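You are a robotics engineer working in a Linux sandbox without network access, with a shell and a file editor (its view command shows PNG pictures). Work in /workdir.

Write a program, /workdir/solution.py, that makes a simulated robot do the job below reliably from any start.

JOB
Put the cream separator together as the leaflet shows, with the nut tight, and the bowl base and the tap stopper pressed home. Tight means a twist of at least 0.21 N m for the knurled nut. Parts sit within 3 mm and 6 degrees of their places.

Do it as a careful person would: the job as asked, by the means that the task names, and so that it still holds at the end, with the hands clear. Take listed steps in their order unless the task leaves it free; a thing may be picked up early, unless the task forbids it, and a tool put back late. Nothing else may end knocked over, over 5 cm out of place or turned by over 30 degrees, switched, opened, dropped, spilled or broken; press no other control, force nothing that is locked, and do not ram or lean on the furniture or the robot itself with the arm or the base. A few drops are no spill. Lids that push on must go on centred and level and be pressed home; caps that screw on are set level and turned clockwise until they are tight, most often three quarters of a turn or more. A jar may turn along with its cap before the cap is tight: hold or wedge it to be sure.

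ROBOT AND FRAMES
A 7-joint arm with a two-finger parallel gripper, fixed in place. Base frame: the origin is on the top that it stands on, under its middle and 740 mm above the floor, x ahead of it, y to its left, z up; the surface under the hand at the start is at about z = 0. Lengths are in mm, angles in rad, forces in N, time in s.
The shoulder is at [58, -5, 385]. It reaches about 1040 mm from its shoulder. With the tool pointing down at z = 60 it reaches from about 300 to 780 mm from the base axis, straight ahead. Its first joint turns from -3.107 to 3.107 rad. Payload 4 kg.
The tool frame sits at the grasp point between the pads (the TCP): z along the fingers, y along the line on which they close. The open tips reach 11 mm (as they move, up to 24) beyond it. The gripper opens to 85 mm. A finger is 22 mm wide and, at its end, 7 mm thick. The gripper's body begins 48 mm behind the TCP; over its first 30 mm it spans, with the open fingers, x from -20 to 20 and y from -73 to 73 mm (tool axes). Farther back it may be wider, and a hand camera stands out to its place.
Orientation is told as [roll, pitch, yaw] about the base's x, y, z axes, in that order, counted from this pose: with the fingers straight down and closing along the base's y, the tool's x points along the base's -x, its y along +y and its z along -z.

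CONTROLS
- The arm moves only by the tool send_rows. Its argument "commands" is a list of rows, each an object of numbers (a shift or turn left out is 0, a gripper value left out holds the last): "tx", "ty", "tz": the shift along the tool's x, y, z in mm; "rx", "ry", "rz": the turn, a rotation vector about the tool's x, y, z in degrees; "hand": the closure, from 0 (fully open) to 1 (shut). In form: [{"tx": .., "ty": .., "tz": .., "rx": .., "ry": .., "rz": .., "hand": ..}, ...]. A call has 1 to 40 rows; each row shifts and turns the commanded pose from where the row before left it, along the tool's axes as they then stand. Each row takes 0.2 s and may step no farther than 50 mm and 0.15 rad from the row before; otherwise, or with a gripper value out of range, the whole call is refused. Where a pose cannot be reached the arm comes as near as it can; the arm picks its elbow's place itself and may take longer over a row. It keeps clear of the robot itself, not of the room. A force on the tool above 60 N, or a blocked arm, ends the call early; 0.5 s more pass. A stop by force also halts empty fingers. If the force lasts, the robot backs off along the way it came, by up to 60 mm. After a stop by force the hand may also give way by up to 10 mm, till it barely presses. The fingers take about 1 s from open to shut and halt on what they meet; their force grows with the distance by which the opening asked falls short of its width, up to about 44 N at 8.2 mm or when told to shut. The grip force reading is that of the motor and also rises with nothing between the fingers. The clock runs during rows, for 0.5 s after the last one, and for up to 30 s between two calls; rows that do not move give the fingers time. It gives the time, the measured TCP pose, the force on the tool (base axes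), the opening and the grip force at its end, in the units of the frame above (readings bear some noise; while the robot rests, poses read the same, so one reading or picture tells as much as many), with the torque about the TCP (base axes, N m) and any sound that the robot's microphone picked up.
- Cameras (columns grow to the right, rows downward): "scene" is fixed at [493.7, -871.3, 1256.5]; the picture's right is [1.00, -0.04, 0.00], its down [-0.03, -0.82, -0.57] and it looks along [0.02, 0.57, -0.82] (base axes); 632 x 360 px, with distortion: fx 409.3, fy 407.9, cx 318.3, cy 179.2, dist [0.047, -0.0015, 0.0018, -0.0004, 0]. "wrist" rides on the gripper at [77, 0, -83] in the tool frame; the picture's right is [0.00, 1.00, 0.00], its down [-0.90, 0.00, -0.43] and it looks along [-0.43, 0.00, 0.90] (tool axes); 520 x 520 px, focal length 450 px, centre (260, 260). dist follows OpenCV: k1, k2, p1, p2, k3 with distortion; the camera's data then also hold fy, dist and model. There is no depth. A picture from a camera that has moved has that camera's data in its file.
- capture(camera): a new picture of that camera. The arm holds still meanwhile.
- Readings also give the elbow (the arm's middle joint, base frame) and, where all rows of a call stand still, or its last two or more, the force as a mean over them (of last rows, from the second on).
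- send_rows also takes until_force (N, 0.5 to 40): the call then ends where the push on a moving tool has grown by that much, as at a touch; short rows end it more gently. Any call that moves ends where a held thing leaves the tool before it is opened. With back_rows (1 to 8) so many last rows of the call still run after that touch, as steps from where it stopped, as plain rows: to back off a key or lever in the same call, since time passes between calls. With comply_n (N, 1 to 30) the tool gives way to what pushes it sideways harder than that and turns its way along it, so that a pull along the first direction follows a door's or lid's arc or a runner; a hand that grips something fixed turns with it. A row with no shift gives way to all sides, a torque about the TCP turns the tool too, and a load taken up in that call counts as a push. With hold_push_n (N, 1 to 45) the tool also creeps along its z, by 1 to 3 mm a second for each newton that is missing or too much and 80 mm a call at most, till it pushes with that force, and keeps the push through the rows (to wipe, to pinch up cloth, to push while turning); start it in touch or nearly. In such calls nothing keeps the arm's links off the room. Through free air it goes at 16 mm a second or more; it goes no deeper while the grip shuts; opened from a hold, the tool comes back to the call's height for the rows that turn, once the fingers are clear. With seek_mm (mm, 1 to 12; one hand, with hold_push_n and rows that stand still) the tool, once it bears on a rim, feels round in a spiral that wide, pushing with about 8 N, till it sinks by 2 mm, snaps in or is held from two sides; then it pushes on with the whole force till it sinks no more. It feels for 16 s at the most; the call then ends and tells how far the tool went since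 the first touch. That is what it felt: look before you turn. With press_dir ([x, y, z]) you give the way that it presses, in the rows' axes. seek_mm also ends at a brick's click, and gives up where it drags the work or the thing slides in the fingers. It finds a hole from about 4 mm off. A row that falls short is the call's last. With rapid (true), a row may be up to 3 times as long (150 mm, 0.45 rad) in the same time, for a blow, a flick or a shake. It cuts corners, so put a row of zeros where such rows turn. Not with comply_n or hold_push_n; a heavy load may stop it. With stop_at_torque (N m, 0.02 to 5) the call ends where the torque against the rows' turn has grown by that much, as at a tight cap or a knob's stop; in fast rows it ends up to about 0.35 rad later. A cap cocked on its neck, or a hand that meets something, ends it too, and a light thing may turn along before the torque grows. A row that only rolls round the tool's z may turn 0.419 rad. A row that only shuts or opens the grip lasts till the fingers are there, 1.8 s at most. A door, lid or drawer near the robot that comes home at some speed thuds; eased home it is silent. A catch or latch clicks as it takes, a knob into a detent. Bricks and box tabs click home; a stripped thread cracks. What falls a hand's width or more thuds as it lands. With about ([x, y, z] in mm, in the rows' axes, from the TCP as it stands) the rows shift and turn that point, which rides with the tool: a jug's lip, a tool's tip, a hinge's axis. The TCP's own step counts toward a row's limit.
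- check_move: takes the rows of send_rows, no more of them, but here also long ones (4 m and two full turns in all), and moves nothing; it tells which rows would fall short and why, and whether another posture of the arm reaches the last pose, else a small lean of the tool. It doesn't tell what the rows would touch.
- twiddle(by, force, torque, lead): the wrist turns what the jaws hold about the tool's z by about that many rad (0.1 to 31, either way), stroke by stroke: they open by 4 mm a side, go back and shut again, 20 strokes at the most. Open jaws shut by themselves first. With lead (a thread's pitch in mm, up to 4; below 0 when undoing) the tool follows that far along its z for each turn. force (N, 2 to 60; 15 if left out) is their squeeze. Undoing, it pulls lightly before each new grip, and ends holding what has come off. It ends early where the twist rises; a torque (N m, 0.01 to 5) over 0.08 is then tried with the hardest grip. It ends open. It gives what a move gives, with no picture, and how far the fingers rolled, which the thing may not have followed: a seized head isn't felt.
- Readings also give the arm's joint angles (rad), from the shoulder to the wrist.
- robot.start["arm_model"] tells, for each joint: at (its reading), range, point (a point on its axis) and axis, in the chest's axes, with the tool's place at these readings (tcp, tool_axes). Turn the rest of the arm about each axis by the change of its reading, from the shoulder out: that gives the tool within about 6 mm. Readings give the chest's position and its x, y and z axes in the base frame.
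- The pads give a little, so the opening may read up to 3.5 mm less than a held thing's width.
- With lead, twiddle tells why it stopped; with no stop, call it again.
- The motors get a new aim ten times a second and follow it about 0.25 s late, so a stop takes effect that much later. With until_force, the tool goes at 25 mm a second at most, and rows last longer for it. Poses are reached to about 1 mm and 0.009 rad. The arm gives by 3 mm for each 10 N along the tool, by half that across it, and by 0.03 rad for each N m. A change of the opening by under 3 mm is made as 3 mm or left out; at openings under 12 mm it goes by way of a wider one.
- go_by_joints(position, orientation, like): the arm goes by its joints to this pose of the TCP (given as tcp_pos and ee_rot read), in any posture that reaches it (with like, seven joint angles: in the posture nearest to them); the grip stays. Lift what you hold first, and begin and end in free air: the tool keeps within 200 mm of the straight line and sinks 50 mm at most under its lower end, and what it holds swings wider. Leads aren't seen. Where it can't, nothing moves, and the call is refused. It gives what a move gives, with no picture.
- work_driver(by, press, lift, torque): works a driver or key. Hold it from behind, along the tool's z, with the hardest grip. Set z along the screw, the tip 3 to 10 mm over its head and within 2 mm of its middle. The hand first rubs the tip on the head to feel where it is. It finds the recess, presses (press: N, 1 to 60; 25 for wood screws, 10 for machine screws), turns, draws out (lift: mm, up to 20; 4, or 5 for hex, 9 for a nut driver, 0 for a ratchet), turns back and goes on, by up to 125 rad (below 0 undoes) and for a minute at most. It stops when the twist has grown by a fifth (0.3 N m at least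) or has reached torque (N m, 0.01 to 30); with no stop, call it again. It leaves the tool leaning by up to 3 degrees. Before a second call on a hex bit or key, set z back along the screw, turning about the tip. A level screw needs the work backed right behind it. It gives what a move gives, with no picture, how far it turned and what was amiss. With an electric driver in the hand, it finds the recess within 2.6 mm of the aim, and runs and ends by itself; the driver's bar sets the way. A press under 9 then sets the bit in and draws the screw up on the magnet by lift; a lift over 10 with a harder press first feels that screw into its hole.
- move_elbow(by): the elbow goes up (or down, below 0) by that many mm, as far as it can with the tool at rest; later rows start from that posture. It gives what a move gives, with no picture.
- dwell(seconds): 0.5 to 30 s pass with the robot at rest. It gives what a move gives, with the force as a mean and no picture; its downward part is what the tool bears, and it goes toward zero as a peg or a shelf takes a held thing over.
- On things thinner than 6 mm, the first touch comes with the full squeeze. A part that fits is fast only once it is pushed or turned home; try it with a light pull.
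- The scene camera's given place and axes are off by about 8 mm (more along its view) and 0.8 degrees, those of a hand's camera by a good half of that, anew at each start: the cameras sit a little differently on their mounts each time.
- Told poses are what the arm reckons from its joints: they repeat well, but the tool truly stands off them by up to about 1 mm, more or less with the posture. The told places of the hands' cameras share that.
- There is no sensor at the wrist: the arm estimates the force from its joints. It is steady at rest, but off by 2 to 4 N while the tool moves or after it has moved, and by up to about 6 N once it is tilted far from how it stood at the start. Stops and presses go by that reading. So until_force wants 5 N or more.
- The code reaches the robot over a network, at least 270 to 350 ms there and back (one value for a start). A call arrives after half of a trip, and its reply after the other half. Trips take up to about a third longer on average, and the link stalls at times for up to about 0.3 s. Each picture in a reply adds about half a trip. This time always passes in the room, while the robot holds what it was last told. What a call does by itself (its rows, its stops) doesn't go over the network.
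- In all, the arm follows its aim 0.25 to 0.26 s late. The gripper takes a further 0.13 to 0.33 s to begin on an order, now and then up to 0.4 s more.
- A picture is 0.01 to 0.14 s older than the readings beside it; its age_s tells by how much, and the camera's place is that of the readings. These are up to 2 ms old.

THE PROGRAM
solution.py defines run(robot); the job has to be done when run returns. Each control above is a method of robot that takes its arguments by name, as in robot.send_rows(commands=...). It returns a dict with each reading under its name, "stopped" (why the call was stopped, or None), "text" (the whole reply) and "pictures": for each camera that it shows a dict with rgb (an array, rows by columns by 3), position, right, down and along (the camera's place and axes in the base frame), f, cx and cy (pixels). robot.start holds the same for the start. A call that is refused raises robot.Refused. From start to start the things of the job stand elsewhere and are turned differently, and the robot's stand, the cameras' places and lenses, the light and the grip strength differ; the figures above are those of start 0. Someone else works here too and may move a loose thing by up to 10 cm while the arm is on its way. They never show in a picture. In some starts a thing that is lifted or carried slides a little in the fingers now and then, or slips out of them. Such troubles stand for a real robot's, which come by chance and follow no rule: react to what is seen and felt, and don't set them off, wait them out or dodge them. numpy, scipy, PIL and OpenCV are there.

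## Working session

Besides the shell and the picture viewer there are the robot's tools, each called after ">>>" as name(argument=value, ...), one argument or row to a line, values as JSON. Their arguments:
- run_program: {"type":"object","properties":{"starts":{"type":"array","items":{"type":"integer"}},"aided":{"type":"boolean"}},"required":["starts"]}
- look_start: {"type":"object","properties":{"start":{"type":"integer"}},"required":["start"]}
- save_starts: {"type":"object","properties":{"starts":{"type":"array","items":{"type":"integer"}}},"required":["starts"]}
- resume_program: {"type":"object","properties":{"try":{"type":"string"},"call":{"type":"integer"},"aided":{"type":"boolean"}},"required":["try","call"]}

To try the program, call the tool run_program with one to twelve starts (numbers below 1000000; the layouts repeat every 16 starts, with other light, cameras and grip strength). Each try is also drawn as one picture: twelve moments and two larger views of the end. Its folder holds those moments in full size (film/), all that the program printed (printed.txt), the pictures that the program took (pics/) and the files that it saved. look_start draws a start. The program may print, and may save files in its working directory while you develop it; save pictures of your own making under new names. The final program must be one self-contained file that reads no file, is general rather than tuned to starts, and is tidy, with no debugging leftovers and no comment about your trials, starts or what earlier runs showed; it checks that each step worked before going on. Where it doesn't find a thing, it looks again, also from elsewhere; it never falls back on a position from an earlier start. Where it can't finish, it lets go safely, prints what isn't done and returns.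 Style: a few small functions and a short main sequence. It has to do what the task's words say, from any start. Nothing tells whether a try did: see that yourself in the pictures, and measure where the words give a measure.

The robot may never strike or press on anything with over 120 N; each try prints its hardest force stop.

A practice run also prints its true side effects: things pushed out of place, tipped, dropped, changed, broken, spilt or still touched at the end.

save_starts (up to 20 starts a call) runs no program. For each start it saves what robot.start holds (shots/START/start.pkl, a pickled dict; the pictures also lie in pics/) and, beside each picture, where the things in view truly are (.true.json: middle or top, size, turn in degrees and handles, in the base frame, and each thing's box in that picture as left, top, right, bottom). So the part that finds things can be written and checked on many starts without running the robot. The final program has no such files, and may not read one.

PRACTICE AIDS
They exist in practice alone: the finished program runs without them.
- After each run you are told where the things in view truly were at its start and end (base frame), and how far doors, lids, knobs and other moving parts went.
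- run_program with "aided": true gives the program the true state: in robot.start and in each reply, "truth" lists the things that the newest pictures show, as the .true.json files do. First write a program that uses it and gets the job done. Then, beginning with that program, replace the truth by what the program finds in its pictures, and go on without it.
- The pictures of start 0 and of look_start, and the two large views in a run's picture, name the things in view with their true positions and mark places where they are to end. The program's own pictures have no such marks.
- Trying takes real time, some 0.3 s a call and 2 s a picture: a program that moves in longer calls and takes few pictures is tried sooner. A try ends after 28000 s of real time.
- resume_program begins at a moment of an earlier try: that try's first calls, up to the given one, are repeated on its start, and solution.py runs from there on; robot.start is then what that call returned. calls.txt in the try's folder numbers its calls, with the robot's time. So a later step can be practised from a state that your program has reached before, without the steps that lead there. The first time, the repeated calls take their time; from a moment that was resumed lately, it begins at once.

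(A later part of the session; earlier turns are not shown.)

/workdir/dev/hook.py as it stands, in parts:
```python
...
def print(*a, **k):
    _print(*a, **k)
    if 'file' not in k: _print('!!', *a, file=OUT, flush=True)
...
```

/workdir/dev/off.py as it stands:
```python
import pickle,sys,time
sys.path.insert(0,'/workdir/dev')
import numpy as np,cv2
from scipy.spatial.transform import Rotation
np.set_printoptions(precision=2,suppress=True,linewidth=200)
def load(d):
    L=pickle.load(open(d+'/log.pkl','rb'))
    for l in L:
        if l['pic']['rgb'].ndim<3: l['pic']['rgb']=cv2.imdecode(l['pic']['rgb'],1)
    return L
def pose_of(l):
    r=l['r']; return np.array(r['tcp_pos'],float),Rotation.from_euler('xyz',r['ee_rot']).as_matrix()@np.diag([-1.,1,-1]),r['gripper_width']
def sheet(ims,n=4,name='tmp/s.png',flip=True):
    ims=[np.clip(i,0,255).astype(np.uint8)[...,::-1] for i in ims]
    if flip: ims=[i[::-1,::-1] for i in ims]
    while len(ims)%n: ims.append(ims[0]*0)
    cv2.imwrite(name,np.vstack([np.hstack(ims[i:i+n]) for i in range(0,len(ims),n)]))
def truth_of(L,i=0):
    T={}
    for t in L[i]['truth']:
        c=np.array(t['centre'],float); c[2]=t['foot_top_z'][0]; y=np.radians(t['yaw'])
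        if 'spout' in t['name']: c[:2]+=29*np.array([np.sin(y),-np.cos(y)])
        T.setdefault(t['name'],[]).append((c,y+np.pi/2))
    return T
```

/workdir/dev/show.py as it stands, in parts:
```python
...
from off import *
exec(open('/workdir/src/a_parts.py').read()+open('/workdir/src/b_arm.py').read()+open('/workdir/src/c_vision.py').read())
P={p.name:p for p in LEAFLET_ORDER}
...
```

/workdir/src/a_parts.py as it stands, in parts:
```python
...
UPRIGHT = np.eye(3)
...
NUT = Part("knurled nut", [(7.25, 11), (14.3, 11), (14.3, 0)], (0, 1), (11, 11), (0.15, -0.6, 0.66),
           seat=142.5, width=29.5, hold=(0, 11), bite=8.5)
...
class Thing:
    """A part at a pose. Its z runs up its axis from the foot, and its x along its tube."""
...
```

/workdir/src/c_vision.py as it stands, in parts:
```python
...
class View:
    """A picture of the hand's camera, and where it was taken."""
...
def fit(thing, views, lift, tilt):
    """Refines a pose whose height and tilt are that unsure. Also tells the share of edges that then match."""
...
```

View /workdir/tmp/s.png

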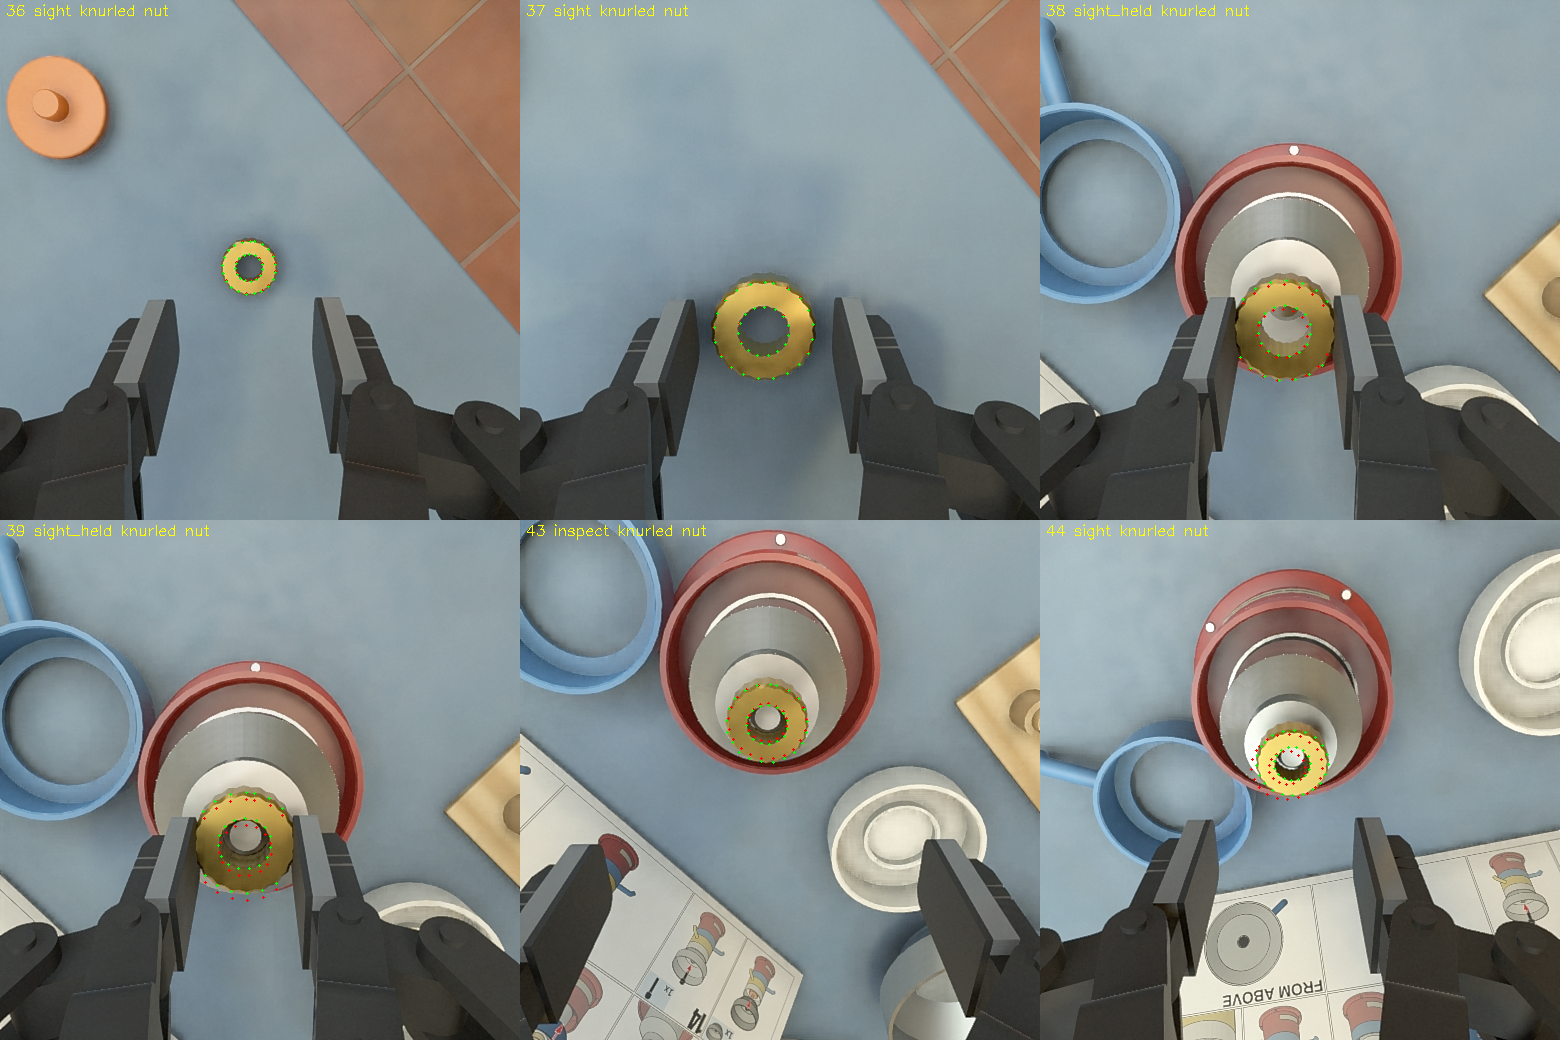

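```bash
cd /workdir && cat > tmp/c.py <<'P'
import sys,glob
sys.path.insert(0,'/workdir/dev')
from off import *
exec(open('/workdir/src/a_parts.py').read()+open('/workdir/src/b_arm.py').read()+open('/workdir/src/c_vision.py').read())
L=load('runs/031_start0')
def V(i):
    l=L[i]; p,a,w=pose_of(l); return View(l['pic'],(p,a),w,l['mount'])
for ro in (14.3,14.5,14.7,14.9):
  for ri in (7.25,7.5):
    part=replace(NUT,outline=[(ri,11),(ro,11),(ro,0)])
    out=[]
    for i,foot in ((36,L[36]['seen'][0]),(37,L[37]['seen'][0]),(38,L[38]['guess'][0]),(43,np.array([512.3,45.8,143])),(44,np.array([512.3,45.8,143]))):
        t,q=fit(Thing(part,foot,UPRIGHT),[V(i)],3,0.002); t0,q0=fit(Thing(part,foot,UPRIGHT),[V(i)],0.1,0.002)
        out.append(f"{t.foot[2]-foot[2]:5.1f} {q:.2f}/{q0:.2f}")
    t,q=fit(Thing(part,np.array([512.3,45.8,143]),UPRIGHT),[V(43),V(44)],3,0.02)
    print(ro,ri,' | '.join(out),t.foot,round(q,2))
ims=[cv2.resize(L[i]['pic']['rgb'][y-65:y+65,x-65:x+65],(520,520),interpolation=cv2.INTER_CUBIC) for i,x,y in ((37,244,328),(38,244,328),(43,247,200))]
sheet(ims,3,flip=False)
P
python3 tmp/c.py
```

```text
14.3 7.25  -1.1 0.85/0.85 |  -0.0 0.62/0.62 |   0.7 0.45/0.43 |   1.0 0.65/0.69 |  -0.3 0.79/0.80 [511.72  45.92 143.8 ] 0.77
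14.3 7.5  -2.4 0.85/0.85 |  -1.0 0.77/0.71 |  -0.7 0.63/0.61 |  -0.6 0.71/0.72 |  -1.2 0.83/0.82 [511.71  45.99 143.35] 0.81
14.5 7.25  -3.0 0.85/0.81 |  -1.1 0.57/0.52 |  -0.2 0.36/0.36 |   4.1 0.65/0.64 |  -1.6 0.70/0.67 [511.77  45.89 143.64] 0.7
14.5 7.5  -4.2 0.85/0.83 |  -1.9 0.76/0.63 |  -1.1 0.61/0.50 |  -1.3 0.68/0.63 |  -2.9 0.83/0.67 [511.77  45.92 143.22] 0.71
14.7 7.25  -4.6 0.85/0.60 |  -0.8 0.43/0.44 |   3.6 0.58/0.38 |   3.2 0.67/0.63 |  -2.2 0.63/0.56 [511.96  45.79 143.85] 0.62
14.7 7.5  -5.9 0.86/0.61 |  -3.0 0.67/0.53 |   0.0 0.49/0.49 |   2.0 0.65/0.59 |  -4.4 0.82/0.59 [511.92  45.82 143.52] 0.65
14.9 7.25  -5.0 0.72/0.40 |  -2.3 0.46/0.46 |   3.1 0.54/0.42 |   2.1 0.68/0.63 |  -0.1 0.55/0.55 [511.95  45.78 143.48] 0.65
14.9 7.5  -6.9 0.86/0.47 |  -1.7 0.53/0.54 |   1.0 0.57/0.57 |   0.6 0.66/0.66 |  -4.3 0.67/0.57 [511.89  45.78 143.3 ] 0.66
```

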